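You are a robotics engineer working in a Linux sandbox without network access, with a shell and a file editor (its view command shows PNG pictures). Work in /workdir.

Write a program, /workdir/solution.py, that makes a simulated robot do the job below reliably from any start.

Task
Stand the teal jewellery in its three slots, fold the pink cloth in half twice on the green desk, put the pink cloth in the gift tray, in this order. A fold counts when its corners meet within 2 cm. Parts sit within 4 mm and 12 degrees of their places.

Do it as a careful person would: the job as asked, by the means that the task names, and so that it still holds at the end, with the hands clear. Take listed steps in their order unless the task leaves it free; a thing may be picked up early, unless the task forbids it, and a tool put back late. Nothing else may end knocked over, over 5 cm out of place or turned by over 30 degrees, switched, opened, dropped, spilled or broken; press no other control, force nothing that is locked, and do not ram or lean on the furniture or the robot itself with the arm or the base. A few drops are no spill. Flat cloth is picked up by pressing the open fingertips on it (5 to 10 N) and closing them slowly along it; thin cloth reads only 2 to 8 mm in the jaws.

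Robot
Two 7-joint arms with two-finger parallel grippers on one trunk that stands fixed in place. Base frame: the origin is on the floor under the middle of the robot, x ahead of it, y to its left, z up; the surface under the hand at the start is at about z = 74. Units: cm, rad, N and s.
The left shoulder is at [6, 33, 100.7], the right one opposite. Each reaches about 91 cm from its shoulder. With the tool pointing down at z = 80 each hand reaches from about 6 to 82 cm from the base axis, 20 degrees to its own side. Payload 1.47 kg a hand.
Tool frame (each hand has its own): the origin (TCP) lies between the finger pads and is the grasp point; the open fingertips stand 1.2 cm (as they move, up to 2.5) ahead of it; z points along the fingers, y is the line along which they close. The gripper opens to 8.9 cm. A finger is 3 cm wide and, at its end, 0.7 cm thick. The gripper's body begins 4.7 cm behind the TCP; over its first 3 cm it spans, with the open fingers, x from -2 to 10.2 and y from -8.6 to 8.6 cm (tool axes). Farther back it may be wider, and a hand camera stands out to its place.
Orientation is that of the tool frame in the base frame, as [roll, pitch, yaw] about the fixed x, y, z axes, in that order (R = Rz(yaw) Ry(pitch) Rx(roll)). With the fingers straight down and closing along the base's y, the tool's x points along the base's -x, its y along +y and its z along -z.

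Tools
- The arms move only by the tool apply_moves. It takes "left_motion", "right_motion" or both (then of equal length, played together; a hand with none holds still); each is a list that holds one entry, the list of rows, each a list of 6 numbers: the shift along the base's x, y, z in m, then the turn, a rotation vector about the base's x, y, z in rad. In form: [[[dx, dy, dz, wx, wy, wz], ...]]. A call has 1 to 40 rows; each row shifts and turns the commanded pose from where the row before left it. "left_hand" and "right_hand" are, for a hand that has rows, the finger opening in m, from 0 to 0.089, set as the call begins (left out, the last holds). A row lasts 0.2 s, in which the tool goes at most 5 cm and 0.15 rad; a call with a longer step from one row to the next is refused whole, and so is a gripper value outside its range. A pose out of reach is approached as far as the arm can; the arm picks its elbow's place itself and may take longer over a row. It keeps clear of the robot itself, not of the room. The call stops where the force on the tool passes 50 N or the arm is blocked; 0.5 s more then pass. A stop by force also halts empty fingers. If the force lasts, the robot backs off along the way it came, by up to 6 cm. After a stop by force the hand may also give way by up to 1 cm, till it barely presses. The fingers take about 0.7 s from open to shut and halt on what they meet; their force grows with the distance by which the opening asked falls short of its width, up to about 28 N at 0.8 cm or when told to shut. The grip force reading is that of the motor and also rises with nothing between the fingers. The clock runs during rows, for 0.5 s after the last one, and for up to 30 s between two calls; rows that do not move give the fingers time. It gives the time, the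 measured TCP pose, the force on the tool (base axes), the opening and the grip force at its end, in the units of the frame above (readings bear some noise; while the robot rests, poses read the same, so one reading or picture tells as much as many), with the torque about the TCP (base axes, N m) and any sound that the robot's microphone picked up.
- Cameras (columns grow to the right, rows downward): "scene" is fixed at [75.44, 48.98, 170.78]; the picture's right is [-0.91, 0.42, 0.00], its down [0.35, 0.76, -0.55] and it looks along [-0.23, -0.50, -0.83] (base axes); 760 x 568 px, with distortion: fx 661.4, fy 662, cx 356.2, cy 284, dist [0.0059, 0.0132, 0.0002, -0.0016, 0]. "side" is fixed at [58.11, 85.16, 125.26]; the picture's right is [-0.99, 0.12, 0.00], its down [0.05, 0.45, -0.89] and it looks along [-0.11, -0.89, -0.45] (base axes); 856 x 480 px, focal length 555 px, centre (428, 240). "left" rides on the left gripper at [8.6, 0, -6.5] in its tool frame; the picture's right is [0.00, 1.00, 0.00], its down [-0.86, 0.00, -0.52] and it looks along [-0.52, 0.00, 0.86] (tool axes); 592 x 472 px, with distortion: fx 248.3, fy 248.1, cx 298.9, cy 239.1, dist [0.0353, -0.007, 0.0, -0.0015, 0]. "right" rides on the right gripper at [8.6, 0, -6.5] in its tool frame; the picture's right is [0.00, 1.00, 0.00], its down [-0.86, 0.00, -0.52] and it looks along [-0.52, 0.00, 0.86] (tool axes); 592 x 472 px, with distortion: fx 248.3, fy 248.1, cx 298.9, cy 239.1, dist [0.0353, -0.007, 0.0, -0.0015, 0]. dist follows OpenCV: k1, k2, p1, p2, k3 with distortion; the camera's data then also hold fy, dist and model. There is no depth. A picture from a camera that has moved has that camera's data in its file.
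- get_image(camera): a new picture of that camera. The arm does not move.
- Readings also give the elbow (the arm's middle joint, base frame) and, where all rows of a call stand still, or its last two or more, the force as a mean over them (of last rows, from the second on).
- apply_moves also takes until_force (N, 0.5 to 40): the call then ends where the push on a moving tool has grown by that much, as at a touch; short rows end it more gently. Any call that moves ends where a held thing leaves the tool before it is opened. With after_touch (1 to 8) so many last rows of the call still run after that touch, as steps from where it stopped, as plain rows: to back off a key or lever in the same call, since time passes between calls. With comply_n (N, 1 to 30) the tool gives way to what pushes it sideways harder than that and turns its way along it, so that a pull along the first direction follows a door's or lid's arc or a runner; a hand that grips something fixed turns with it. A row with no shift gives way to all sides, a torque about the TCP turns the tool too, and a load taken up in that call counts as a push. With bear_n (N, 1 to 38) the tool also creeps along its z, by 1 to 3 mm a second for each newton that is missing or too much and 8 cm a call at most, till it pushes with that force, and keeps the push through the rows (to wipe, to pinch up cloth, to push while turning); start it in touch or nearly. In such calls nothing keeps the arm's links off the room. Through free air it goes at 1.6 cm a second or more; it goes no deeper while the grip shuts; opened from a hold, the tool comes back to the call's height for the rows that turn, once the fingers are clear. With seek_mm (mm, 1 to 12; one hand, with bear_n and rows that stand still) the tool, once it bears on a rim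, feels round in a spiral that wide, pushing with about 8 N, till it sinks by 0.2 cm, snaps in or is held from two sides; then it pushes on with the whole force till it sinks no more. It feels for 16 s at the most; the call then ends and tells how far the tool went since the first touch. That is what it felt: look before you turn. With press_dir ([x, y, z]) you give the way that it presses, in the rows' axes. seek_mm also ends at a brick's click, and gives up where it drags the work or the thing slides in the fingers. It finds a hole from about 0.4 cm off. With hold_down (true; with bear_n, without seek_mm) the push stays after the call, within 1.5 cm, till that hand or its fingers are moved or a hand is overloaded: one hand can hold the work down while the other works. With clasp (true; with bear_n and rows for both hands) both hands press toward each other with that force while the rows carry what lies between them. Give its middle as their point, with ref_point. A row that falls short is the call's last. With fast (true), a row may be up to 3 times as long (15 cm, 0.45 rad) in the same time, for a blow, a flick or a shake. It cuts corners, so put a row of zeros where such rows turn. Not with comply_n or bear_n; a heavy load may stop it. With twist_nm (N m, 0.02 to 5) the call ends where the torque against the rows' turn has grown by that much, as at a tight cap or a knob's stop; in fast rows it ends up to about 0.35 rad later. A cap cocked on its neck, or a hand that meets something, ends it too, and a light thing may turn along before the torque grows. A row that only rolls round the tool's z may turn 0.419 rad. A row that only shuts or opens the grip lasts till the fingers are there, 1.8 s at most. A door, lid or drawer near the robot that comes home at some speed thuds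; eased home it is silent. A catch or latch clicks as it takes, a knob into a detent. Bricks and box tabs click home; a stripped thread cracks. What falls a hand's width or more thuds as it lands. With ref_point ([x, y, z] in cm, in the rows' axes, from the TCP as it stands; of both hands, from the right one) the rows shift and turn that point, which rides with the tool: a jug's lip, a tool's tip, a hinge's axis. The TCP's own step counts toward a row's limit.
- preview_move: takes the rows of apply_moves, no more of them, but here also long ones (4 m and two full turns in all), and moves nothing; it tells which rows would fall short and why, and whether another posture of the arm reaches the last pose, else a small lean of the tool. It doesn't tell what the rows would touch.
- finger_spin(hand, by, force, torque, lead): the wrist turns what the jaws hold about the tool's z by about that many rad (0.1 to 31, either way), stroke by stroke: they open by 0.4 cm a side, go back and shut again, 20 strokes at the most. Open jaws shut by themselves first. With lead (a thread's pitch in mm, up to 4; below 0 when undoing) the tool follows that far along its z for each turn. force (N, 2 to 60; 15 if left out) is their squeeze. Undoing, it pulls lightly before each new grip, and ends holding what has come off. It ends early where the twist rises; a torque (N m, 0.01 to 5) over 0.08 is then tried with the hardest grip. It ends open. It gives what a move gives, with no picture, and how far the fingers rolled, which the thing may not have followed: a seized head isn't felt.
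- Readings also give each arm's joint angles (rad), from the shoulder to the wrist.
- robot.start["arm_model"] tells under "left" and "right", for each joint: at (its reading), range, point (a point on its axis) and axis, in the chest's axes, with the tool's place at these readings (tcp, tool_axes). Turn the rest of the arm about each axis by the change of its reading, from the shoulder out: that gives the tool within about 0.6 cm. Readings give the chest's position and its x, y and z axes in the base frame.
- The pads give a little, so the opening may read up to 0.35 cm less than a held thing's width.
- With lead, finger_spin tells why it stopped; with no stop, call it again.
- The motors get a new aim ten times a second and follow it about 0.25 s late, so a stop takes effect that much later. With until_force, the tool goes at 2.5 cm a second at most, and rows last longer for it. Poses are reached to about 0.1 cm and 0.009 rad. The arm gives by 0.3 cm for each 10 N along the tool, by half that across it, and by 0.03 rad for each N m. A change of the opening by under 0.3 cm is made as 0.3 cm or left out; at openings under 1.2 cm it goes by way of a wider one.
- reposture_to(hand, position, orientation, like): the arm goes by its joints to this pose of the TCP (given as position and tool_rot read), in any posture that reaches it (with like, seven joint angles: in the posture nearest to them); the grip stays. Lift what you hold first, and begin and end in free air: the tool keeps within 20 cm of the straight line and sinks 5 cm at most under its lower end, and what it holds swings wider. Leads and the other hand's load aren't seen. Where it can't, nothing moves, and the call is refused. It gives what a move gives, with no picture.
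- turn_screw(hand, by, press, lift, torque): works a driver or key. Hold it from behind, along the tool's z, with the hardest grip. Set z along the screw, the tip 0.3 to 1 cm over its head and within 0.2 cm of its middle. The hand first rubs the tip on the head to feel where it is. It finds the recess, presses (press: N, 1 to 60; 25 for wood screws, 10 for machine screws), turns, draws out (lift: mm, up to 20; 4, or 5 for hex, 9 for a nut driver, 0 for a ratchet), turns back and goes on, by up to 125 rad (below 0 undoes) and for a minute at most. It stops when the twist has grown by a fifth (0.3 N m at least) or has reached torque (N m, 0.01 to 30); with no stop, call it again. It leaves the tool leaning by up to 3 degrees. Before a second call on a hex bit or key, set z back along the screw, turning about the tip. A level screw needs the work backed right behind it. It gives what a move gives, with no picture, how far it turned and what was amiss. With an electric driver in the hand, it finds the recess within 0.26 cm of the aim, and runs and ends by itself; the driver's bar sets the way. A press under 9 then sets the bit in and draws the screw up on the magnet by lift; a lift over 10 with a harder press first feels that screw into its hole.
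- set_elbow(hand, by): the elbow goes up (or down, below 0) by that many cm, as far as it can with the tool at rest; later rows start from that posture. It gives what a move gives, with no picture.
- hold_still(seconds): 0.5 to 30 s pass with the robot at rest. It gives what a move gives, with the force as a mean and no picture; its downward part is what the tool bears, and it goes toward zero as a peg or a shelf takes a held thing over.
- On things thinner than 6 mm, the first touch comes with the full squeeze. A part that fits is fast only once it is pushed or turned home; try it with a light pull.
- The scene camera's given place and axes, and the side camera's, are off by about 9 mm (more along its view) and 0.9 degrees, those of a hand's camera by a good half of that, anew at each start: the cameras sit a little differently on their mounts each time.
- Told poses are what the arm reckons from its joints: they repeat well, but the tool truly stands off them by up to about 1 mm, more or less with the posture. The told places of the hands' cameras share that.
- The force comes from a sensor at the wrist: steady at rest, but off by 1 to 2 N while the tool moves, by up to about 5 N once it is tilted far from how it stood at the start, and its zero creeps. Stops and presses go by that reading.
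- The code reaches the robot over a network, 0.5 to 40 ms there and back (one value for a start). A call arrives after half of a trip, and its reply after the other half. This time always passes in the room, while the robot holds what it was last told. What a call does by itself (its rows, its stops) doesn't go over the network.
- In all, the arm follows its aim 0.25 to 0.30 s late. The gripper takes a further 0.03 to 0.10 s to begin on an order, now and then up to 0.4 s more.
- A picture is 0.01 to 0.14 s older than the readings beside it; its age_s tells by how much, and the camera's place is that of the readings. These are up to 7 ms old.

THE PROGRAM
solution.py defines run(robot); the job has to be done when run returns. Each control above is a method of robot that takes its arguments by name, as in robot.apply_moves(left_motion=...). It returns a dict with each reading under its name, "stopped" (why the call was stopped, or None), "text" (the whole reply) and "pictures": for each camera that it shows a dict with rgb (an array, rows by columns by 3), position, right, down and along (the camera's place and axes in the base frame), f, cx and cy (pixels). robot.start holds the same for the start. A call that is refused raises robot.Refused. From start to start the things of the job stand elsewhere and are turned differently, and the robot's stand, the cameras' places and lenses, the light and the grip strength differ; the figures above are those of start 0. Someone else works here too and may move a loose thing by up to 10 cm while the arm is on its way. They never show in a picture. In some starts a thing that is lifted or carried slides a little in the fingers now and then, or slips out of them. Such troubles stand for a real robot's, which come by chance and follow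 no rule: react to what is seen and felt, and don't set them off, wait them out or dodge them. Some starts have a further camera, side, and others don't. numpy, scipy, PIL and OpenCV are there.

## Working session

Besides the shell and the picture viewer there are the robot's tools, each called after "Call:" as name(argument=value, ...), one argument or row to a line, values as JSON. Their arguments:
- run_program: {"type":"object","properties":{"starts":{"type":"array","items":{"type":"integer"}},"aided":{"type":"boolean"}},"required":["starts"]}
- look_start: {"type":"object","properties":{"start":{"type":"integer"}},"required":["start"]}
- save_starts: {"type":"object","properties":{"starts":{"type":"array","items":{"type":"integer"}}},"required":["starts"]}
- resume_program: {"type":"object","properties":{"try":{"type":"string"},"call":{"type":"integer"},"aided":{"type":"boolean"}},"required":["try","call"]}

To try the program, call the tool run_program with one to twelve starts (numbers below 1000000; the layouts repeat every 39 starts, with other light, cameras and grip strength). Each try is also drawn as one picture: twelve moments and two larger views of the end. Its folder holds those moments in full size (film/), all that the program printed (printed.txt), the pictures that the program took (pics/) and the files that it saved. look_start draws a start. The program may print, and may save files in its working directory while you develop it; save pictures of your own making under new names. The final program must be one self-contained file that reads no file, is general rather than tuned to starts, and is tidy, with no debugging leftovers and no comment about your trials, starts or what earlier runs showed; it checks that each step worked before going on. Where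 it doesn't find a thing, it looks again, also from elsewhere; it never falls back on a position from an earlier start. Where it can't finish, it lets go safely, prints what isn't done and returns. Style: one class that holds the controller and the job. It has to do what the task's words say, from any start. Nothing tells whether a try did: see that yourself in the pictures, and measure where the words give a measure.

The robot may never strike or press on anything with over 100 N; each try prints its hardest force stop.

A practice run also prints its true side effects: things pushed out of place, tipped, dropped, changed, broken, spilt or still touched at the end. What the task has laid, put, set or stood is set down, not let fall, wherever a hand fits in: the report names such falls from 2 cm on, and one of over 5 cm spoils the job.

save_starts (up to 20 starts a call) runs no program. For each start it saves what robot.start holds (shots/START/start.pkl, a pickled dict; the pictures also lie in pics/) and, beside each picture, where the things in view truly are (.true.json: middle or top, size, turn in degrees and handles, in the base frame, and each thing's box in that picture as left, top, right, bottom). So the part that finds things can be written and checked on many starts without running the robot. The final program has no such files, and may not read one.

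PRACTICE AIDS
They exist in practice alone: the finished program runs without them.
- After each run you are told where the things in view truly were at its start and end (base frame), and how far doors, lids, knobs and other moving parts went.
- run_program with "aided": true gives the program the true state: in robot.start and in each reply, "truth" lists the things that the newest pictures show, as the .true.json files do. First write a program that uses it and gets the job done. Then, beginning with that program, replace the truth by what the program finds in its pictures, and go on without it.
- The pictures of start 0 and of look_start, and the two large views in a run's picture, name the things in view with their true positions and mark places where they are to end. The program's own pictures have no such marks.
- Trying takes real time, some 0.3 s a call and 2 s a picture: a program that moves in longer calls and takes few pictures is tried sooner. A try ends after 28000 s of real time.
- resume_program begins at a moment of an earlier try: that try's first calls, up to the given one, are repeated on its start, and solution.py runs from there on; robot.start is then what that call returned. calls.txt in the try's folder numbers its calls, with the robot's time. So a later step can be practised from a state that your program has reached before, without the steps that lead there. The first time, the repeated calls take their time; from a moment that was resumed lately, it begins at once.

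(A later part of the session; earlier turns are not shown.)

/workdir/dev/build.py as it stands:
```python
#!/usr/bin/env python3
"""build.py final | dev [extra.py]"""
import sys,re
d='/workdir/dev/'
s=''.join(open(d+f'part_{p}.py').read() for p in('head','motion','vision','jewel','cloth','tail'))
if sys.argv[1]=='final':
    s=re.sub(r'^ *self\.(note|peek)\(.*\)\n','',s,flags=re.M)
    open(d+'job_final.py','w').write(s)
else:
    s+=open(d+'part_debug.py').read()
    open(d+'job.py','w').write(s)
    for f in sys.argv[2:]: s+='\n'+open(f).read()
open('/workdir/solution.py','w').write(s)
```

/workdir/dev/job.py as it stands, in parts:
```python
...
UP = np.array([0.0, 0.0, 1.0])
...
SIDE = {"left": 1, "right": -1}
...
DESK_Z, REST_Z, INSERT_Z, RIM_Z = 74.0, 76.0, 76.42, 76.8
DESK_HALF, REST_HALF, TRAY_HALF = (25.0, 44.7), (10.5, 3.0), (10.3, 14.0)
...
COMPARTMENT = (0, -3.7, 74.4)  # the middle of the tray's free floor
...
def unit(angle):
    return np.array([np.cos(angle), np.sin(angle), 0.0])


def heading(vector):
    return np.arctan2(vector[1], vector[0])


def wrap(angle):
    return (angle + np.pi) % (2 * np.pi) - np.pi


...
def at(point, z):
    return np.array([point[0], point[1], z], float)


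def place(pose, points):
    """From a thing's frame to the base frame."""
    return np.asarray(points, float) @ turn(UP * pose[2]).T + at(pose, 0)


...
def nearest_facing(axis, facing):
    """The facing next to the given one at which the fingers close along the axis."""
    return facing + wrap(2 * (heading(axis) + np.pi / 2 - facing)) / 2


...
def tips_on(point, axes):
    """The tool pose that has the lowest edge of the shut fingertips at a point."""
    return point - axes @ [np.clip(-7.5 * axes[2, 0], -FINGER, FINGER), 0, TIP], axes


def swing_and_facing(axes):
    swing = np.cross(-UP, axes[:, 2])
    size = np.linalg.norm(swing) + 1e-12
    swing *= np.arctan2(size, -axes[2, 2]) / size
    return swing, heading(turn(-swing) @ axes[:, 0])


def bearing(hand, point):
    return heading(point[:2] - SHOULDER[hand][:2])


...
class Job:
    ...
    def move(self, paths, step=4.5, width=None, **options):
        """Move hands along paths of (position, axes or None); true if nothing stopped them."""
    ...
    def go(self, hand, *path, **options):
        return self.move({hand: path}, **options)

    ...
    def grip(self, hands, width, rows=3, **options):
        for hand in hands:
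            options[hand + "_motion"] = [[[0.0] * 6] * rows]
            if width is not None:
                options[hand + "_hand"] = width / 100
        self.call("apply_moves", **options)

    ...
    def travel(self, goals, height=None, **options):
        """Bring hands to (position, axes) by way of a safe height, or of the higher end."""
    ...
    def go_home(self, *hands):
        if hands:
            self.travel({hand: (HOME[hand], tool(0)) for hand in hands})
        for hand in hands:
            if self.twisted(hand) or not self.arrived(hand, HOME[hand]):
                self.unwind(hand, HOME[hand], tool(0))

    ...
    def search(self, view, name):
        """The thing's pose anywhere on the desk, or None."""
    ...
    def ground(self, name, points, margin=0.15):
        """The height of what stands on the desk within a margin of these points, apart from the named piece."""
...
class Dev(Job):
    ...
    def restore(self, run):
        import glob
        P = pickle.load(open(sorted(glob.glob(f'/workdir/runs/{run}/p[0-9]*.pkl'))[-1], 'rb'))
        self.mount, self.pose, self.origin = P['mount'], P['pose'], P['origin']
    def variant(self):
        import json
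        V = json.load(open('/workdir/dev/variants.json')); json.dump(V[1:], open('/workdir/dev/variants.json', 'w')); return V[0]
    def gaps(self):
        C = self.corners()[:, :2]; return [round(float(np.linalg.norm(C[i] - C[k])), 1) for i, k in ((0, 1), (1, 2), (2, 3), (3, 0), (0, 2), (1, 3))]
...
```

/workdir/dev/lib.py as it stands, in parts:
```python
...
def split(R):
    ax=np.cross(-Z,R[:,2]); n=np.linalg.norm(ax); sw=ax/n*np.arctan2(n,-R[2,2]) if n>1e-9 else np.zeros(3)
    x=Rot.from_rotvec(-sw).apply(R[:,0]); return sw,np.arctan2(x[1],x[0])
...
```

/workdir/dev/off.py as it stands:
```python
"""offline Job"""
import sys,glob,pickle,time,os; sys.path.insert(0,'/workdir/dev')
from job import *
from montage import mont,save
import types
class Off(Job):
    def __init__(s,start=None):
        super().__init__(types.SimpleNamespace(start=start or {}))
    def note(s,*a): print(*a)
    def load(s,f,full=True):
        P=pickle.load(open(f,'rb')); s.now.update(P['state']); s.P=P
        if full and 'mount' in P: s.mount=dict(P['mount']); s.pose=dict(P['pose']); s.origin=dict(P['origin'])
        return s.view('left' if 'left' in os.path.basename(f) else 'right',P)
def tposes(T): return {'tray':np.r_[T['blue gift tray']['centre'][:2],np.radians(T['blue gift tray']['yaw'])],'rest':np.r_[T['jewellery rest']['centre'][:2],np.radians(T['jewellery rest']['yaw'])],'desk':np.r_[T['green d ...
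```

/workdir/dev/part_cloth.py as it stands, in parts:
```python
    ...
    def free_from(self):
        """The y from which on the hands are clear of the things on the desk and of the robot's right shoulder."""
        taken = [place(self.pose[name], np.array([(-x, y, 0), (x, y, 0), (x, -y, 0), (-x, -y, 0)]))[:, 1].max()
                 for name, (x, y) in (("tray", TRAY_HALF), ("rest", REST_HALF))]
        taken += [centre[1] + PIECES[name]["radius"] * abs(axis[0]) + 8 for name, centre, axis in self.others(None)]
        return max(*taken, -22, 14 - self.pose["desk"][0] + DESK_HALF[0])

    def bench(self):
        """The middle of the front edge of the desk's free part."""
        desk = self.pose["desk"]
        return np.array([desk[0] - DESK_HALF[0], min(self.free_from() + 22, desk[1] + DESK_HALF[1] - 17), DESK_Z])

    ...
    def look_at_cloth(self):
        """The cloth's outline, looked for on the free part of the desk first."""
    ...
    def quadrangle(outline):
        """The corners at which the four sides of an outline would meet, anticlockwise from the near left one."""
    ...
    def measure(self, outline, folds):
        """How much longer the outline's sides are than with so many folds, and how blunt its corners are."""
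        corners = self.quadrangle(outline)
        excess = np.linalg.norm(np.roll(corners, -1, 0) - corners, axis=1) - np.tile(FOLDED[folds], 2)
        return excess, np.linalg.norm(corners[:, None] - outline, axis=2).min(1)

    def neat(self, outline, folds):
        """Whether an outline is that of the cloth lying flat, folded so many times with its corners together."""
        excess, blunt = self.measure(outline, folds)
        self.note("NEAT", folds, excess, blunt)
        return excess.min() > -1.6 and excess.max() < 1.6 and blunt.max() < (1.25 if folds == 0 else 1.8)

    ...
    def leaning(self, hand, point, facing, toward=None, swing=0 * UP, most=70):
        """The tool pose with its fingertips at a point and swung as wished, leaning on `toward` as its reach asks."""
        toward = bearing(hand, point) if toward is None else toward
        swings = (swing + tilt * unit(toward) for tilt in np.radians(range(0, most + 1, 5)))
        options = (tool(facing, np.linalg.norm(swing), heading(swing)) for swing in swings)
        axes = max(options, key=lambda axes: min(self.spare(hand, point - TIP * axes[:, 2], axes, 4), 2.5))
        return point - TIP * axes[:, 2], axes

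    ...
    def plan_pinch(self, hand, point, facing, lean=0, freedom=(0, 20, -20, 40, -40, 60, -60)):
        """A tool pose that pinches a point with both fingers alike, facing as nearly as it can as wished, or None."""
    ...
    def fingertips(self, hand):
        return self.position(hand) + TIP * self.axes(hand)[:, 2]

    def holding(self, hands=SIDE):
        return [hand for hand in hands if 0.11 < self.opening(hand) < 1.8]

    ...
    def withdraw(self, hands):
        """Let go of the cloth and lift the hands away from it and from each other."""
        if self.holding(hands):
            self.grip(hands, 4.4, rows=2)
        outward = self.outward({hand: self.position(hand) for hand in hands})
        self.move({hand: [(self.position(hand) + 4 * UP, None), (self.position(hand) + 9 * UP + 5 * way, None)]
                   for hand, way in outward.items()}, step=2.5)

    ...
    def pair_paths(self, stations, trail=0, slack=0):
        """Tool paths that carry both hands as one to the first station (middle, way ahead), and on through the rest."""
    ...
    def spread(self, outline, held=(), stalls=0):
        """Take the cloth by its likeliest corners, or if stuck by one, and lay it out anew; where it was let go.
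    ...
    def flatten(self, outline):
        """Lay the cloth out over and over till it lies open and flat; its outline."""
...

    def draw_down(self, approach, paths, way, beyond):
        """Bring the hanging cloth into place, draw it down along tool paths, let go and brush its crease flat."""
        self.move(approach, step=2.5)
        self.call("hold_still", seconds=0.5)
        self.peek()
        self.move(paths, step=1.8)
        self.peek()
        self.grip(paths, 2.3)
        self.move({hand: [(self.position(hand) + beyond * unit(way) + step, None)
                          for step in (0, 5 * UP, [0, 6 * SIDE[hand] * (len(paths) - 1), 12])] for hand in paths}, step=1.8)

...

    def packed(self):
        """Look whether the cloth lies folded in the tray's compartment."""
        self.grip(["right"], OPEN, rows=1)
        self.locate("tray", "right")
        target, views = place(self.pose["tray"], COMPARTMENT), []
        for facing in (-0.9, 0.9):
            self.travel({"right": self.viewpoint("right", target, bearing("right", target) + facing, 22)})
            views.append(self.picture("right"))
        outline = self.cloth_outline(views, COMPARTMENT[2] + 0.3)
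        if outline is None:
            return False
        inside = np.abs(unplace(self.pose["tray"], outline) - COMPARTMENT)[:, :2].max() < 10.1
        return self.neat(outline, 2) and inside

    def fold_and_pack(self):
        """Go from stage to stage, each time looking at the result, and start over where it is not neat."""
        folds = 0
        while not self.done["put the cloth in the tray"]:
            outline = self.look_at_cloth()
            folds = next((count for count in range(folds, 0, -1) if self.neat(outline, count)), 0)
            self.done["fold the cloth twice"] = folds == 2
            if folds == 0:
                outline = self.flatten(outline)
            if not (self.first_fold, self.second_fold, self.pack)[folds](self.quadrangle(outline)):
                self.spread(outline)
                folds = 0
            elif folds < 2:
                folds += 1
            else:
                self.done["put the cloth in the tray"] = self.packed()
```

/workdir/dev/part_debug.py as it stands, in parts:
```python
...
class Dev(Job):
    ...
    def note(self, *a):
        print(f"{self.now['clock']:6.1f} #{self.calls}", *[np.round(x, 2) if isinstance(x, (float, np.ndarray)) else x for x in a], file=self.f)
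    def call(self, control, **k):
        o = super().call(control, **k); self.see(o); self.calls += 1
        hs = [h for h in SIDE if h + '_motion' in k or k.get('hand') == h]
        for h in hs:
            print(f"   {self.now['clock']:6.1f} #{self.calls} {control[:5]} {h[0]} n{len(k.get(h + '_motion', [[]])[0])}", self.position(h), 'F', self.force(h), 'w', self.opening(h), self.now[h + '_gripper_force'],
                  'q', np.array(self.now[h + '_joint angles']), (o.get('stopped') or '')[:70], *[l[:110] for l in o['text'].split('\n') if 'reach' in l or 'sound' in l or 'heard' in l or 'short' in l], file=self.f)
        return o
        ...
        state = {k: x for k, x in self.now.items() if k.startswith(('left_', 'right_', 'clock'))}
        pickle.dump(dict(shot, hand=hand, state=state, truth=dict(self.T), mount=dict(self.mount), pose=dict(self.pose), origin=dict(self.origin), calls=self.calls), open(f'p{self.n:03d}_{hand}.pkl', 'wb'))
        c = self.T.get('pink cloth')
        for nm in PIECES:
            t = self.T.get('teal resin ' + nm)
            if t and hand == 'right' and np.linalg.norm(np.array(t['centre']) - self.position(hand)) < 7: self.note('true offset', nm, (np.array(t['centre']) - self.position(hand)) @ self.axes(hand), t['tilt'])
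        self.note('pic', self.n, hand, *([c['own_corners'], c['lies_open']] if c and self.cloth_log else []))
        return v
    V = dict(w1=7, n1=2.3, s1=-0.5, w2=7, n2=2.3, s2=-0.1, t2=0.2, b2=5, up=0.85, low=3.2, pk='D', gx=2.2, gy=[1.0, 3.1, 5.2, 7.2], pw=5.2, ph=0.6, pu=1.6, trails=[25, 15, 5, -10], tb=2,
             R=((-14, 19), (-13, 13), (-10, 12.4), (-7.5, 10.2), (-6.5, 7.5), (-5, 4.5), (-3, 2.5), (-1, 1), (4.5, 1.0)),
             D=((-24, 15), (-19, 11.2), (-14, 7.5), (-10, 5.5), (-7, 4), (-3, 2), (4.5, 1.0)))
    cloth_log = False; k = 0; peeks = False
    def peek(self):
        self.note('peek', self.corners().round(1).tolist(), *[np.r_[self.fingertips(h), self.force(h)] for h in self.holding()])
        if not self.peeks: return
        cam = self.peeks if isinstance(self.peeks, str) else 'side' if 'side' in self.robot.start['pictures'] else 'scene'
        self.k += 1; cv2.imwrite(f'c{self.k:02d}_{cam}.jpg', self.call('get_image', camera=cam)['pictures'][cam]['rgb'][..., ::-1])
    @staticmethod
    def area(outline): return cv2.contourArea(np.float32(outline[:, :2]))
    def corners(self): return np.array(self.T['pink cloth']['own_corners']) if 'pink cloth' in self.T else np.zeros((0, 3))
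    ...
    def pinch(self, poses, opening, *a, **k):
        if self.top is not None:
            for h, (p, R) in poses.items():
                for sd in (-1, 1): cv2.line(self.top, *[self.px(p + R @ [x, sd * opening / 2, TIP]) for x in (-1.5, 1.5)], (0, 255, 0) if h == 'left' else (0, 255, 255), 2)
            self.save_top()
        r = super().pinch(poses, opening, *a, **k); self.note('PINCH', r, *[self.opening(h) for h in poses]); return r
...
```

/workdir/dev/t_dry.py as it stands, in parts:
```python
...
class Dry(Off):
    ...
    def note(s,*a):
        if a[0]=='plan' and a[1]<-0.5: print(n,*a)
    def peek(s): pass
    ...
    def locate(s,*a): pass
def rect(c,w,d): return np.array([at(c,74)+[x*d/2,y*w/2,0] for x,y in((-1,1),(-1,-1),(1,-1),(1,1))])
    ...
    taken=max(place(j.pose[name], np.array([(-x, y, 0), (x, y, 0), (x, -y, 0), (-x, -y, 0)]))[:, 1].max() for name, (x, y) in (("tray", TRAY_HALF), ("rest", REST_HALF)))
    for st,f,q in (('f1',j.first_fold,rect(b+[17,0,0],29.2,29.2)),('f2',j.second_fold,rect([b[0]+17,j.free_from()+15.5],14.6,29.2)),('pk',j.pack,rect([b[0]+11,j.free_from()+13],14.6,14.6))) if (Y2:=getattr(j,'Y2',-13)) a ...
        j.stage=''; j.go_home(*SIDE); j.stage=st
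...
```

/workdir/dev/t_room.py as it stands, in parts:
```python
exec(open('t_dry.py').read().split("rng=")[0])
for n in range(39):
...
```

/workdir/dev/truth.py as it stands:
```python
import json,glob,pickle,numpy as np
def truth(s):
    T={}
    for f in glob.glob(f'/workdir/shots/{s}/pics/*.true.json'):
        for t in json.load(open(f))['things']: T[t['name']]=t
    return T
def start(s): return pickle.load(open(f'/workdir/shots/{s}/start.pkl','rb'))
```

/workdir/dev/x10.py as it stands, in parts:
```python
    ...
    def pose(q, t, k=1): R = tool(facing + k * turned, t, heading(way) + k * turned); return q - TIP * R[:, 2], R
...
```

```bash
cd /workdir/dev; cp part_cloth.py old_cloth_103.py; python3 - <<'E'
s=open('part_cloth.py').read()
a=s.index("    def draw_down(self"); b=s.index("    def packed(self")
new='''    def draw_down(self, approach, paths):
        """Bring the hanging cloth into place, let it come to rest and draw it down along tool paths."""
        self.move(approach, step=2.5)
        self.call("hold_still", seconds=0.5)
        self.peek()
        self.move(paths, step=1.8)
        self.peek()

    def brush_off(self, hands, beyond):
        """Let go of a crease and move on past it, so that the rear finger lays it over forward."""
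        self.grip(hands, 2.3)
        self.move({hand: [(self.position(hand) + beyond + step, None) for step in (0, 5 * UP, [0, 0, 12])]
                   for hand in hands}, step=1.8)

    def plan_across(self, corners, grips):
        """Poses that pinch the middles of the left and right sides, with each hand at its (inset, facing, lean), or None."""
        ends = dict(left=(corners[0] + corners[3]) / 2, right=(corners[1] + corners[2]) / 2)
        line = unit(heading(ends["left"] - ends["right"]))
        poses = {hand: self.plan_pinch(hand, ends[hand] - SIDE[hand] * inset * line, heading(facing * line), lean,
                                       (0, 10, -10, 20, -20)) for hand, (inset, facing, lean) in zip(SIDE, grips)}
        return None if None in poses.values() else poses

    def first_fold(self, corners):
        """Lift the cloth by the middles of two hems, turn it a quarter and draw it down to the left, doubled."""
        poses = self.plan_across(corners, [(2.3, 1, 0), (2.3, 1, 0)])
        if poses and self.pinch(poses, self.V['w1'], 8, narrow=self.V['n1']) == list(SIDE):
            left_edge = self.pose["desk"][1] + DESK_HALF[1]
            end = at((self.bench()[0] + 17, max(self.free_from() + 27, min(left_edge - 8, 18))), DESK_Z)
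            stations = [(end + [0, -back, height], -np.pi / 2) for back, height in self.V['path1']]
            self.draw_down(*self.pair_paths(stations, -self.V['t1'], self.V['s1']))
            self.brush_off(SIDE, np.array([0, self.V['b1'], 0]))
        elif poses:
            self.withdraw(SIDE)
        return bool(poses)

    def tamp(self, start, end):
        """Press a crease sharp with the shut fingertips, bit by bit; the cloth lies to the left of the line."""
        along = unit(heading(end - start))
        inward, count = np.cross(UP, along), round(np.linalg.norm(end - start) / 2.9)
        facing, path = nearest_facing(inward, bearing("left", start)), []
        for point in np.linspace(start + 1.4 * along, end - 1.4 * along, count) + inward:
            position, axes = tips_on(at(point, DESK_Z), self.leaning("left", point, facing, facing, most=40)[1])
            path += [(position + back * inward + height * UP, axes) for back, height in ((1.2, 2.8), (0, 0.1), (0, 0.1), (0, 2.8))]
        self.go_home("right")
        self.travel({"left": (path[0][0] + 3 * UP, path[0][1])}, width=0)
        self.go("left", *path, (path[-1][0] + 5 * UP, None), step=1.5)

    def second_fold(self, corners):
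        """Lift the strip by the middles of its long sides and draw it over the desk's front edge, doubled.

        The right hand keeps hold, as the layers could not be picked up together again.
        """
        poses = (self.plan_across(corners, [(2, 1, -0.37), (2.4, -1, 0)])
                 or self.plan_across(corners, [(2, 1, 0), (2.4, -1, -0.37)]))
        if poses and self.pinch(poses, self.V['w2'], 8, narrow=self.V['n2']) == list(SIDE):
            edge = at((self.bench()[0], self.free_from() + 13), DESK_Z)
            stations = [(edge + [ahead, 0, height], 0) for ahead, height in self.V['path2']]
            self.draw_down(*self.pair_paths(stations, self.V['t2'], self.V['s2']))
            self.grip(["left"], 2.3)
            self.go("left", *((self.position("left") + step, None) for step in ([0, 4, 4], [0, 12, 14])), step=1.8)
        elif poses:
            self.withdraw(SIDE)
        return bool(poses)

    def plan_packing(self):
        """The tool path that lands the hanging cloth beside the tray and draws it over the rim, and the way that it goes."""
        tray, plans = self.pose["tray"], []
        for way, side in product(tray[2] + [0, np.pi], (1, -1)):
            frame, facing = (*place(tray, COMPARTMENT)[:2], way), way + side * np.pi / 2
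            swings = [np.radians(lean) * unit(facing) - np.radians(trail) * unit(way) for *_, trail, lean in self.V['path3']]
            path = [self.leaning("right", place(frame, (gone, side * aside, DESK_Z + height)), facing, swing=swing)
                    for (gone, aside, height, *_), swing in zip(self.V['path3'], swings)]
            strain = max(np.linalg.norm(np.cross(UP, swing_and_facing(axes)[0]) - swing) for (_, axes), swing in zip(path, swings))
            spare = min(self.spare("right", *pose, 2.3) for pose in path)
            landing = self.ground(None, place(frame, np.mgrid[-26:-11:2, -7:8:2, 0:1].reshape(3, -1).T))
            twist = abs(wrap(facing - bearing("right", path[-1][0])))
            plans.append((min(spare, 1) - 2 * strain - (landing > DESK_Z).any() - twist / 20, path, way))
        self.note("plan", np.array([p[0] for p in plans]))
        return max(plans, key=lambda plan: plan[0])[1:]

    def pack(self):
        """Lift the folded cloth by the end of its last crease and draw it into the compartment."""
        here, facing, (path, way) = self.fingertips("right"), swing_and_facing(self.axes("right"))[1], self.plan_packing()
        approach = [self.leaning("right", at(here + [-back, 0, 0], DESK_Z + height), facing, swing=lean * unit(facing))
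                    for back, height, lean in ((2, 9, 0.17), (6, 22, 0.5), (6, 29, 0.5))]
        approach += [(path[0][0] + 7 * UP, path[0][1]), path[0]]
        self.draw_down({"right": approach}, {"right": path[1:]})
        self.brush_off(["right"], self.V['b3'] * unit(way))

'''
s=s[:a]+new+s[b:]
a=s.index("    def fold_and_pack(self")
s=s[:a]+'''    def fold_and_pack(self):
        """Go from stage to stage, each time looking at the result, and start over where it is not neat."""
        while not self.done["put the cloth in the tray"]:
            self.done["fold the cloth twice"] = False
            outline = self.flatten(self.look_at_cloth())
            if not self.first_fold(self.quadrangle(outline)):
                self.spread(outline)
                continue
            outline = self.look_at_cloth()
            if self.creased(outline):
                self.tamp(*self.quadrangle(outline)[[3, 0]])
                self.locate("tray", "right")
                outline = self.look_at_cloth()
            if self.neat(outline, 1) and self.second_fold(self.quadrangle(outline)) and self.holding(["right"]):
                self.done["fold the cloth twice"] = True
                self.pack()
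                self.done["put the cloth in the tray"] = self.packed()

    def creased(self, outline):
        return np.abs(self.measure(outline, 1)[0]).max() < 3.5
'''
open('part_cloth.py','w').write(s)
s=open('part_debug.py').read()
a=s.index("    V = dict("); b=s.index("    cloth_log = False")
s=s[:a]+'''    V = dict(w1=7, n1=2.3, s1=-0.5, t1=0.43, b1=4, path1=((26, 15.3), (17, 11.8), (12, 8.3), (4, 3.7), (0, 3.2)),
             w2=7, n2=2.3, s2=-0.1, t2=0.2, up=0.85, path2=((-6, 15.5), (-4, 8), (3, 6), (11, 3.9), (17, 3.2)), b3=0,
             path3=((-22, 0, 22.4, 0, 30), (-18, 1, 15.4, 10, 25), (-13, 3, 9.4, 10, 10), (-8, 4.2, 6.4, 10, 0), (-3, 4.2, 4.4, 10, 0), (3.5, 4.2, 3.2, 10, 0)))
'''+s[b:]
open('part_debug.py','w').write(s)
s=open('t_dry.py').read()
a=s.index("    for st,f,q in"); b=s.index("    out+=[")
s=s[:a]+'''    ye=max(j.free_from() + 27, min(j.pose['desk'][1]+44.7 - 8, 18))+1; S=rect([b[0]+17,ye-7.3],14.6,29.2)
    for st,f in (('f1',lambda:j.first_fold(rect(b+[17,0,0],29.2,29.2))),('t',lambda:j.tamp(S[3],S[0]) or 1),('f2',lambda:j.second_fold(S)),('pk',lambda:j.pack() or 1)):
        j.stage=''
        if st!='pk': j.go_home(*SIDE)
        j.stage=st
        if not f(): out.append(st+' NONE')
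'''+s[b:]
s=s.replace("if a[0]=='plan' and a[1]<-0.5","if a[0]=='plan' and a[1].max()<0.5")
open('t_dry.py','w').write(s)
E
python3 build.py dev; python3 t_dry.py | cut -c1-260
```

```text
0 plan [-0.05 -0.1  -1.54 -0.62]
1 plan [-0.98 -2.01 -0.09 -0.06]
4 plan [-0.09 -0.06 -2.47 -5.06]
5 plan [-inf 0.11 0.28 -inf]
6 plan [-7.63 -5.59 -0.57 -0.28]
7 plan [-0.1  -0.05 -1.32 -2.87]
9 plan [ -inf  0.09 -0.25 -1.56]
11 plan [-0.27 -1.55 -0.1  -0.05]
11 [25. 14.] room 22 ["f2 reach -1.0 ('l', '[21. 11. 85.]', '[-0.2 -0.4 -0.9]', 90)"]
22 plan [ -inf -0.71  0.46  -inf]
23 plan [ -inf -0.54  0.47  -inf]
24 plan [-0.1  -0.05 -3.37 -4.97]
25 plan [ -inf  0.28 -0.2   -inf]
27 [25. 13.] room 26 ["f2 reach -0.2 ('l', '[21.  9. 85.]', '[-0.2 -0.4 -0.9]', 90)"]
29 plan [-1.51 -2.2  -0.08 -0.07]
31 plan [-0.08 -0.07 -1.52 -1.34]
32 plan [-3.79 -1.3   0.44  -inf]
35 plan [-0.61 -0.77 -3.32 -6.86]
```

```bash
cd /workdir/runs; grep -m1 "R first_fold begin" 0[6-9]*/log.txt | sort -k2 -n -t: | head -14 | cut -c1-150
```

```text
084_start327/log.txt: 182.1 #95 R first_fold begin [28.1, 29.0, 28.7, 29.1, 41.0, 40.2]
084_start330/log.txt: 183.0 #88 R first_fold begin [28.2, 29.2, 28.6, 28.4, 41.0, 39.9]
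084_start335/log.txt: 189.9 #94 R first_fold begin [28.1, 29.4, 27.9, 28.5, 40.8, 39.8]
084_start347/log.txt: 203.3 #100 R first_fold begin [28.8, 29.5, 28.7, 27.4, 41.0, 39.8]
084_start313/log.txt: 224.7 #115 R first_fold begin [28.6, 29.1, 27.6, 28.7, 40.2, 40.4]
063_start219/log.txt: 240.6 #146 R first_fold begin [29.0, 27.9, 27.0, 28.2, 40.4, 38.8]
076_start247/log.txt: 264.9 #151 R first_fold begin [28.7, 29.5, 28.8, 28.4, 41.5, 40.0]
076_start237/log.txt: 281.6 #160 R first_fold begin [28.5, 28.8, 28.5, 27.4, 40.2, 39.9]
076_start261/log.txt: 287.0 #157 R first_fold begin [28.8, 28.5, 28.9, 29.4, 41.4, 40.4]
063_start218/log.txt: 291.9 #177 R first_fold begin [28.6, 29.1, 28.7, 27.8, 40.1, 40.6]
084_start329/log.txt: 294.2 #143 R first_fold begin [29.0, 28.5, 26.3, 29.2, 39.3, 40.6]
076_start241/log.txt: 315.5 #173 R first_fold begin [28.7, 29.2, 27.2, 28.1, 41.0, 39.0]
084_start325/log.txt: 318.2 #154 R first_fold begin [28.7, 27.5, 28.0, 26.9, 40.1, 38.5]
084_start317/log.txt: 349.1 #174 R first_fold begin [28.4, 29.5, 28.6, 28.4, 40.4, 40.9]
```

```bash
cd /workdir/dev; cat > x29.py <<'E'
class Enough(Exception): pass
def rel(j):
    C = j.corners(); return f"{(C - C.mean(0))[:, :2].round(1).tolist()} z {np.round(C[:, 2] - 74, 1)} max {max(j.gaps())} top {j.T['pink cloth']['top_z'] - 74:.1f}"
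def gap1(j):
    G = j.gaps(); return min(max(G[0], G[2]), max(G[1], G[3]))
def offs(j):
    C = j.corners(); o = np.argsort(C[:, 0]); return [(C[max(p)] - C[min(p)])[:2].round(1).tolist() for p in (o[:2], o[2:])]
def wrap_stage(j, name):
    f = getattr(j, name)
    def g(*a, **k):
        r = f(*a, **k); print(name, f'#{j.calls}', r if isinstance(r, (bool, np.bool_)) else '', offs(j) if name in ('first_fold', 'tamp') else rel(j))
        if name == 'packed': raise Enough
        return r
    setattr(j, name, g)
def MAIN(j):
    v = j.variant(); j.restore(v['run']); j.V = dict(j.V, **v); j.peeks = v.get('cam', False)
    neat = j.neat
    def lenient(o, folds):
        r = neat(o, folds); print(' neat', folds, r, *[np.round(x, 1) for x in j.measure(o, folds)]); return True
    j.neat = lenient
    for n in ('first_fold', 'tamp', 'second_fold', 'pack', 'packed'): wrap_stage(j, n)
    try: j.fold_and_pack()
    except Enough: pass
E
echo '[{"run":"084_start327","cam":"scene"},{"run":"084_start330"}]' > variants.json; python3 build.py dev x29.py
```

```text
(no output)
```

Call:
resume_program(
  try="084_start327",
  call=95,
  aided=true,
)

```text
start 327: the program ran to its end; ended at 314 s after 64 calls; force stops 0; side effects: none; picture: runs/104_start327/film.png
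truly, at the start (base frame, cm): blue gift tray middle [57.6, -24.9, 75.4], turned -89.0 degrees; teal resin bangle middle [39.3, 26.8, 78.2], turned 103.0 degrees; teal resin ring middle [40.9, 19.6, 76.5], turned 103.0 degrees; teal resin pendant middle [42.1, 14.4, 76.7], turned 103.0 degrees; pink cloth middle [57.7, 21.4, 75.7], its own corners [[57.8, 10.5, 74.1], [52.5, 20.3, 74.1], [64.8, 32.0, 76.3], [60.4, 28.7, 74.7]], 21% lying open; green desk top [54.9, -6.2, 74.0], turned -90.0 degrees; gift tray top [53.9, -24.9, 74.4], turned -89.0 degrees; jewellery rest middle [40.5, 21.7, 75.0], turned -77.0 degrees
truly, at the end (base frame, cm): blue gift tray middle [57.6, -25.0, 75.4], turned -89.0 degrees; teal resin bangle middle [36.3, -17.0, 78.2], turned 87.0 degrees; teal resin ring middle [35.9, -24.8, 76.5], turned 87.0 degrees; teal resin pendant middle [35.7, -30.0, 76.7], turned 87.0 degrees; pink cloth middle [54.6, -23.6, 74.9], its own corners [[61.9, -18.0, 74.6], [61.7, -18.1, 74.5], [63.5, -18.3, 74.5], [62.1, -18.2, 74.6]], 26% lying open; green desk top [54.9, -6.2, 74.0], turned -90.0 degrees; gift tray top [53.9, -25.1, 74.4], turned -89.0 degrees; jewellery rest middle [36.1, -22.8, 75.0], turned -93.0 degrees
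truly, parts that move: door lever turns from 0 (shut) to 40 (open) degrees: -0 at the start, -0 to -0 on the way, -0 at the end
 neat 0 True [-0.  -0.  -0.7 -0.4] [0.5 0.5 0.6 0.4]
first_fold #20 True [[-0.2, -1.0], [-0.2, 1.6]]
tamp #28  [[-0.2, -1.2], [-0.1, 1.6]]
 neat 1 True [-0.1 -0.1 -0.7  0.5] [0.3 0.6 0.3 0.2]
second_fold #50 True [[-0.4, 0.9], [-0.3, -0.2], [0.5, -1.1], [0.3, 0.3]] z [0.2 0.1 0.1 0.2] max 2.2 top 5.7
pack #57  [[-0.4, 0.2], [-0.6, 0.1], [1.2, -0.1], [-0.2, -0.0]] z [0.6 0.5 0.5 0.6] max 1.8 top 3.9
 neat 2 True [0.6 0.5 0.3 0.7] [1.5 1.4 0.7 0.7]
packed #64 False [[-0.4, 0.2], [-0.6, 0.1], [1.2, -0.1], [-0.2, -0.0]] z [0.6 0.5 0.5 0.6] max 1.8 top 3.9
```

```bash
cd /workdir/dev; cat pk2.py | head -20; ls ../runs/104_start327/ | grep "^c"; grep -v "^   " ../runs/104_start327/log.txt | cut -c1-200 | head -40
```

```text
import cv2,glob,numpy as np,sys
ims=[]
for pat in sys.argv[1:]:
    run,name=pat.split('/')
    for f in sorted(glob.glob(f'/workdir/runs/{run}*/{name}*.jpg')):
        im=cv2.imread(f); b,g,r=[im[...,i].astype(int) for i in range(3)]
        m=((r-g>45)&(b>g-12)).astype(np.uint8); n,l,st,c=cv2.connectedComponentsWithStats(m)
        if n>1:
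            k=1+np.argmax(st[1:,4]); x,y,w,h=st[k,:4]; s=min(max(w,h)//2+25,280); cx,cy=x+w//2,y+h//2
            im=cv2.copyMakeBorder(im,300,300,300,300,0)[cy+300-s:cy+300+s,cx+300-s:cx+300+s]
        im=cv2.resize(im,(400,400),interpolation=cv2.INTER_CUBIC); cv2.putText(im,f.split('runs/')[1][:3]+' '+f.split('start')[1][:-4],(3,14),0,0.5,(0,255,255),1); ims.append(im)
W=min(4,len(ims))
while len(ims)%W: ims.append(ims[0]*0)
cv2.imwrite('/workdir/view/a.png',np.vstack([np.hstack(ims[i:i+W]) for i in range(0,len(ims),W)]))
c01_top.jpg
c01_top.pkl
c02_scene.jpg
c03_scene.jpg
c04_scene.jpg
c05_scene.jpg
c06_top.jpg
c06_top.pkl
c07_top.jpg
c07_top.pkl
c08_scene.jpg
c09_scene.jpg
c10_scene.jpg
c11_scene.jpg
c12_scene.jpg
c13_scene.jpg
c14_top.jpg
c14_top.pkl
calls.txt
 183.5 #2 pic 1 left
 183.5 #3 pic 2 right
 183.5 #3 TOP 1 0.97 [[36.7, 0.3, 74.9], [64.8, 1.5, 74.1], [64.5, 30.5, 74.1], [35.8, 29.4, 74.1]] [28.1, 29.0, 28.7, 29.1, 41.0, 40.2]
 183.5 #3 NEAT 0 [-0.03 -0.03 -0.71 -0.45] [0.52 0.52 0.57 0.36]
 198.0 #8 shut 2.17 2.2
 198.0 #8 peek [[39.2, 0.4, 74.9], [63.1, 1.2, 74.1], [62.5, 30.8, 74.1], [38.3, 29.5, 74.1]]
 204.6 #11 peek [[39.3, 0.2, 74.9], [61.8, 1.0, 74.1], [62.0, 30.6, 74.1], [38.1, 29.2, 74.1]] [49.79 27.49 74.56  0.3  -0.4   0.9 ] [50.61  3.18 74.45  0.1  -0.3   0.2 ]
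 205.9 #13 PINCH ['left', 'right'] 0.59 0.28
 212.2 #15 peek [[32.8, -3.1, 77.7], [32.1, -5.4, 77.7], [61.4, -5.1, 76.7], [61.2, -4.4, 77.3]] [59.46 -4.66 89.22  0.    0.    0.1 ] [34.54 -4.57 89.28  0.2  -0.2   0.1 ]
 216.7 #17 peek [[32.4, 11.5, 74.1], [32.2, 10.5, 74.1], [61.6, 9.8, 74.1], [61.4, 11.4, 74.1]] [59.47 21.36 77.2  -0.2  -0.1   0.3 ] [34.66 21.39 77.14  0.3   0.1   0.3 ]
 223.4 #22 pic 3 left
 223.4 #23 pic 4 right
 223.4 #23 TOP 6 0.49 [[32.4, 11.5, 74.1], [32.2, 10.5, 74.1], [61.6, 9.8, 74.1], [61.4, 11.4, 74.1]] [1.0, 29.4, 1.6, 29.0, 29.2, 29.2]
 250.3 #30 pic 5 right
 255.1 #32 pic 6 left
 255.1 #33 pic 7 right
 255.1 #33 TOP 7 0.49 [[31.8, 13.7, 74.1], [31.6, 12.5, 74.1], [61.1, 10.6, 74.1], [61.0, 12.2, 74.1]] [1.2, 29.6, 1.6, 29.2, 29.5, 29.4]
 255.1 #33 NEAT 1 [-0.08 -0.05 -0.7   0.46] [0.28 0.63 0.26 0.21]
 267.5 #38 shut 2.17 2.17
 267.5 #38 peek [[34.3, 13.4, 74.1], [34.3, 12.1, 74.1], [58.8, 10.7, 74.1], [58.7, 12.3, 74.1]]
 270.4 #41 peek [[34.7, 13.5, 74.1], [34.7, 12.2, 74.1], [57.7, 10.4, 74.1], [57.8, 11.8, 74.1]] [46.91 22.22 74.99 -0.5   0.    0.4 ] [46.4  13.82 74.43  0.3   0.    0.7 ]
 271.6 #43 PINCH ['left', 'right'] 0.24 0.32
 277.9 #45 peek [[24.6, 3.1, 77.4], [24.2, 2.4, 77.6], [25.0, 0.6, 77.6], [24.7, 1.8, 77.4]] [24.04 11.74 89.77  0.   -0.3   0.2 ] [24.02  3.17 89.23  0.2   0.4   0.3 ]
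 282.4 #47 peek [[36.5, 1.8, 74.2], [36.6, 0.8, 74.1], [37.3, -0.2, 74.1], [37.2, 1.2, 74.2]] [47.03 11.69 77.52 -0.3  -0.4   0.4 ] [47.1   3.14 76.93  0.2   0.1   0.3 ]
 286.8 #50 plan [1.   -inf -inf 0.99]
 294.3 #52 peek [[59.9, -0.9, 86.4], [60.6, -1.4, 87.0], [61.5, -0.3, 87.8], [60.3, -0.7, 87.0]] [53.54 -3.   96.5   0.4  -0.1  -0.4 ]
 299.2 #54 peek [[61.9, -18.0, 74.6], [61.7, -18.1, 74.5], [63.6, -18.6, 74.5], [62.1, -18.3, 74.6]] [ 58.38 -28.23  77.18   0.2   -0.1    0.3 ]
 305.6 #60 pic 8 right
 309.8 #62 pic 9 right
 313.7 #64 pic 10 right
 313.7 #64 TOP 14 0.26 [[61.9, -18.0, 74.6], [61.7, -18.1, 74.5], [63.5, -18.3, 74.5], [62.1, -18.2, 74.6]] [0.2, 1.8, 1.4, 0.3, 1.6, 0.4]
 313.7 #64 NEAT 2 [0.57 0.54 0.25 0.65] [1.49 1.39 0.75 0.71]
 313.7 #64 real 253.18
```

View /workdir/runs/104_start327/film.png

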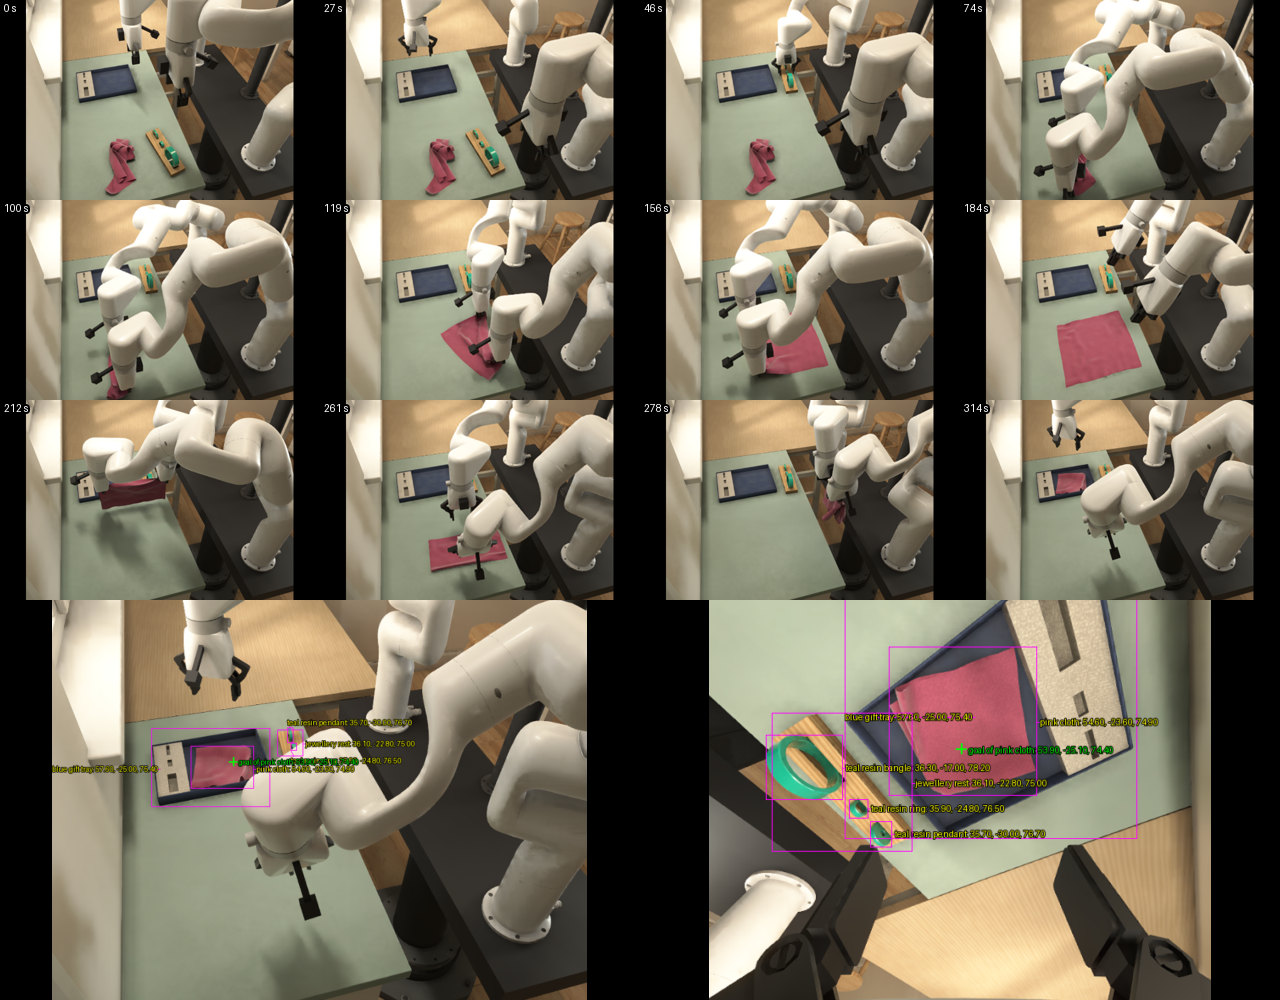

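```bash
cd /workdir/dev; python3 pk2.py 104/c01 104/c06 104/c07 104/c14 104/p003 104/p004 104/p006 104/p007 104/p009 104/p010 104/c11 104/c12
```

```text
(no output)
```

View /workdir/view/a.png

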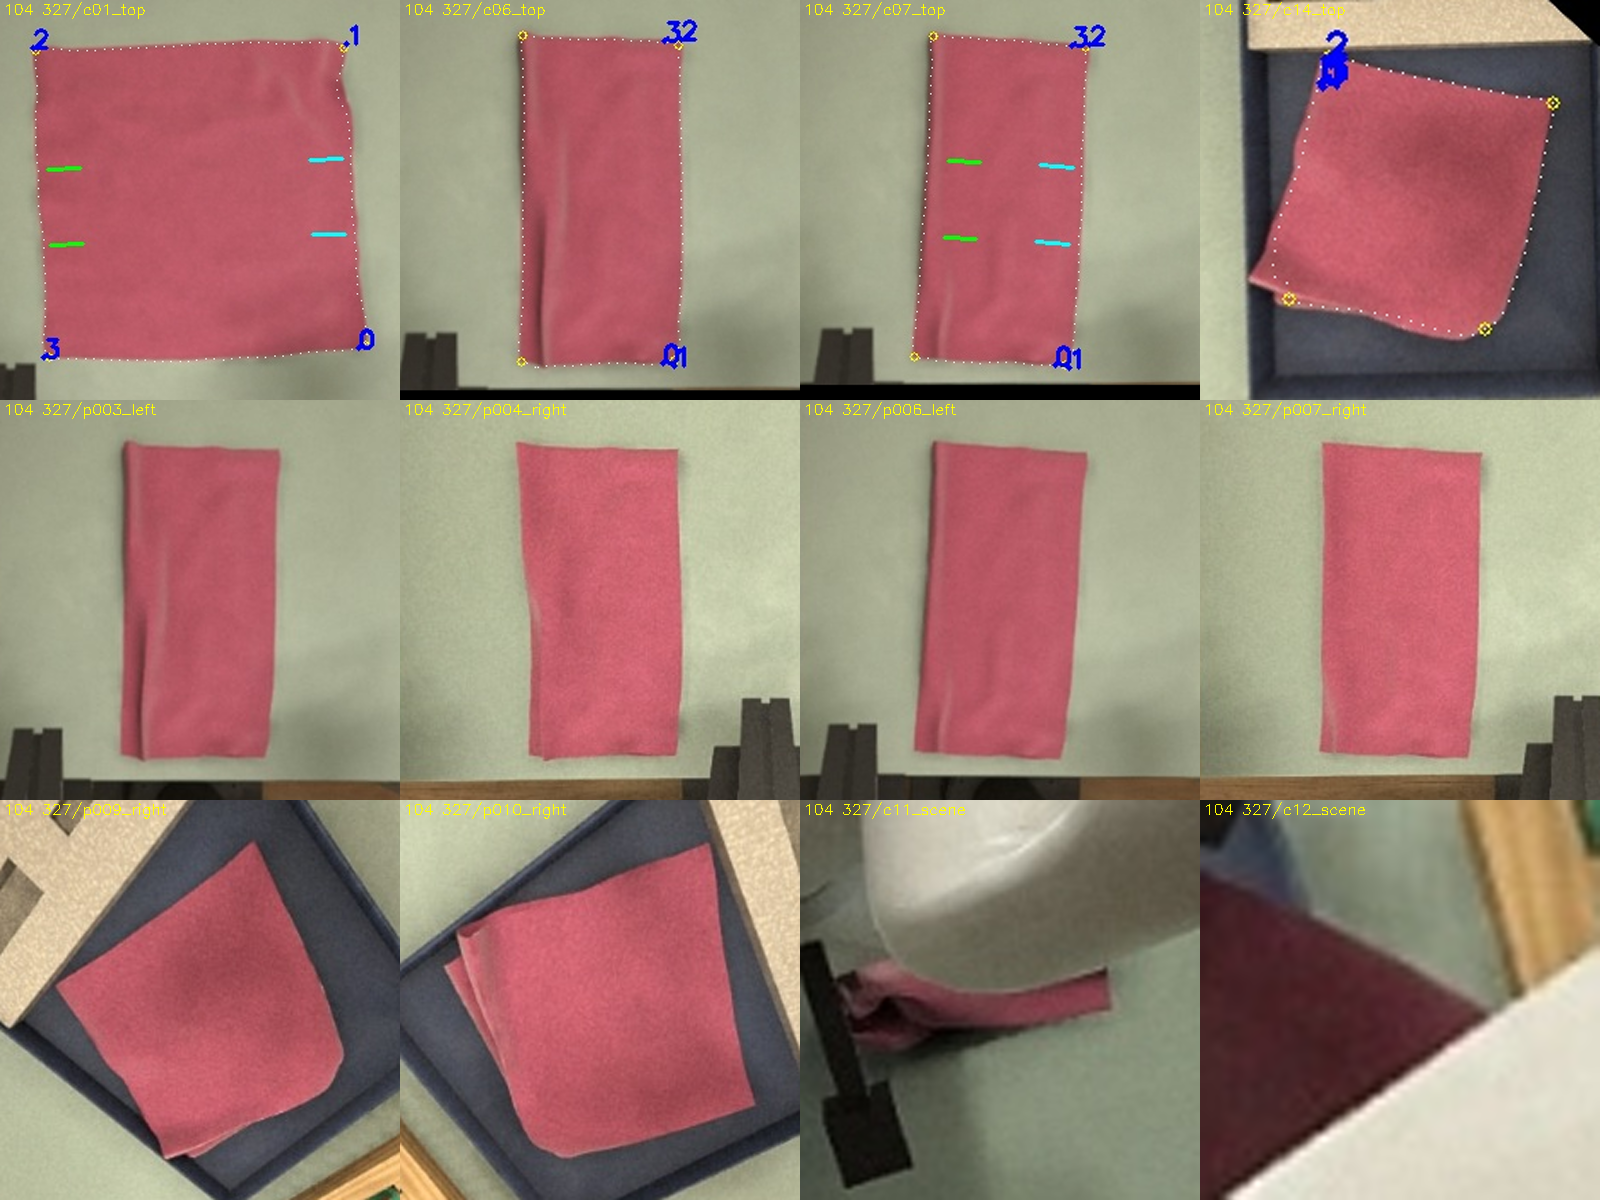

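```bash
cd /workdir/dev; cat > t_off.py <<'E'
import glob,re,sys,numpy as np,ast
np.set_printoptions(precision=1,suppress=True,linewidth=200)
def C(l): return np.array(ast.literal_eval(re.search(r'\[\[.*?\]\]',l).group(0)))
for f in sorted(sum((glob.glob(f'/workdir/runs/{p}*/log.txt') for p in sys.argv[2:]),[])):
    L=[l for l in open(f) if not l.startswith('   ') or 'peek' in l]; sg=float(sys.argv[1])
    for i,l in enumerate(L):
        if 'R first_fold begin' in l:
            C0=C(next(x for x in L[i::-1] if ' TOP ' in x)); seg=[]
            for x in L[i:]:
                seg.append(x)
                if ' TOP ' in x: break
            P=[C(x) for x in seg if ' peek ' in x or ' TOP ' in x]; pin=[x.split('PINCH')[1].strip() for x in seg if 'PINCH' in x]
            if len(P)<3: continue
            o=np.argsort(C0[:,0]); near,far=[sorted(p,key=lambda k:C0[k,1]) for p in (o[:2],o[2:])]
            top,bot=(far,near) if sg>0 else (near,far)
            H,D,E=P[-3:]
            print(f.split('/')[3][4:],pin[0][-10:],'hang',H[bot,2]-H[top,2],'drawn',sg*(D[bot,1]-D[top,1]),'end',sg*(E[bot,1]-E[top,1]),'side',E[bot,0]-E[top,0])
E
python3 t_off.py -1 084 080 081 082 083 076 2>&1 | cut -c1-150
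```

```text
start237  0.21 0.21 hang [-1.1 -0.7] drawn [-0.1 -0.3] end [-0.1 -0.2] side [-0.9 -0.4]
start241 ] 0.2 0.24 hang [ 1.  -0.6] drawn [1.4 0.6] end [1.4 0.6] side [1.7 0.5]
start241 ] 0.24 0.2 hang [ 0.6 -0.5] drawn [1.2 0.2] end [1.2 0.3] side [1.3 0.4]
start247 ] 0.25 0.2 hang [-1.  0.] drawn [0.2 0.4] end [0.2 0.1] side [0.4 1. ]
start248 '] 0.2 0.2 hang [-0.4 -0.4] drawn [0.2 0.2] end [0.2 0.3] side [-1.3 -0.4]
start259 ] 0.23 0.2 hang [-1.6 -0.2] drawn [-1.7  0.3] end [-1.6  0.3] side [0.3 0.1]
start260 '] 0.2 0.2 hang [-0.6 -0.5] drawn [ 0.3 -0. ] end [ 0.3 -0. ] side [0.  0.5]
start261 ] 0.24 0.2 hang [-1.1 -0.3] drawn [-0.5  0.3] end [-0.5  0.3] side [-2.1 -0.3]
start261 ] 0.24 0.2 hang [-0.9 -0.6] drawn [2.  0.6] end [2.1 0.6] side [0.2 0.3]
start269  0.24 0.24 hang [ 1.4 -0.6] drawn [ 1.7 -0.1] end [ 1.6 -0.1] side [ 0.  -0.2]
start271  0.25 0.25 hang [-0.9  0.9] drawn [-0.5  1.9] end [-0.4  1.9] side [-0.9 -2. ]
start272  0.21 0.23 hang [ 0.  -1.3] drawn [ 0.3 -1.1] end [ 0.3 -1.1] side [0.2 1.8]
start272  0.23 0.23 hang [-0.2  0.2] drawn [0.1 0.5] end [0.2 0.5] side [-0.3  0.1]
start282 '] 0.2 0.2 hang [ 0.6 -0.5] drawn [1.4 0.5] end [1.5 0.1] side [1.4 0.7]
start312  0.18 0.18 hang [-0.3  0.4] drawn [0.1 0.9] end [0.1 0.9] side [0. 0.]
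start313 '] 0.2 1.0 hang [-1.4 -0.4] drawn [-1.  -0.4] end [-1.  -0.4] side [0.3 0.4]
start317  0.18 0.18 hang [-0.8  1.7] drawn [-0.4  1.6] end [-0.4  1.5] side [1.2 3.2]
start323 '] 0.2 0.2 hang [-0.2  0.2] drawn [0.4 0.6] end [-1.  -2.1] side [ 0.7 -2.4]
start325  0.19 0.19 hang [-0.5  0.2] drawn [-0.1  0.7] end [-0.1  0.5] side [0.3 0.8]
start327  0.56 0.21 hang [-3.4 -1.6] drawn [-3.2 -1.4] end [-3.1 -1.2] side [1.  1.5]
start329 '] 0.2 0.2 hang [-0.2 -1. ] drawn [0.1 0.4] end [ 0.1 -0. ] side [0.1 0.2]
start330  0.25 0.21 hang [-0.7 -0.3] drawn [-0.1  0.7] end [-0.1  0.7] side [0.3 0.8]
start335  0.19 0.19 hang [-0.7 -0.2] drawn [-0.6  0.7] end [-0.5  0.7] side [0.6 1. ]
start347 ] 0.24 0.2 hang [-0.4  0.3] drawn [-0.   1.1] end [-0.   0.9] side [0.2 0.6]
```

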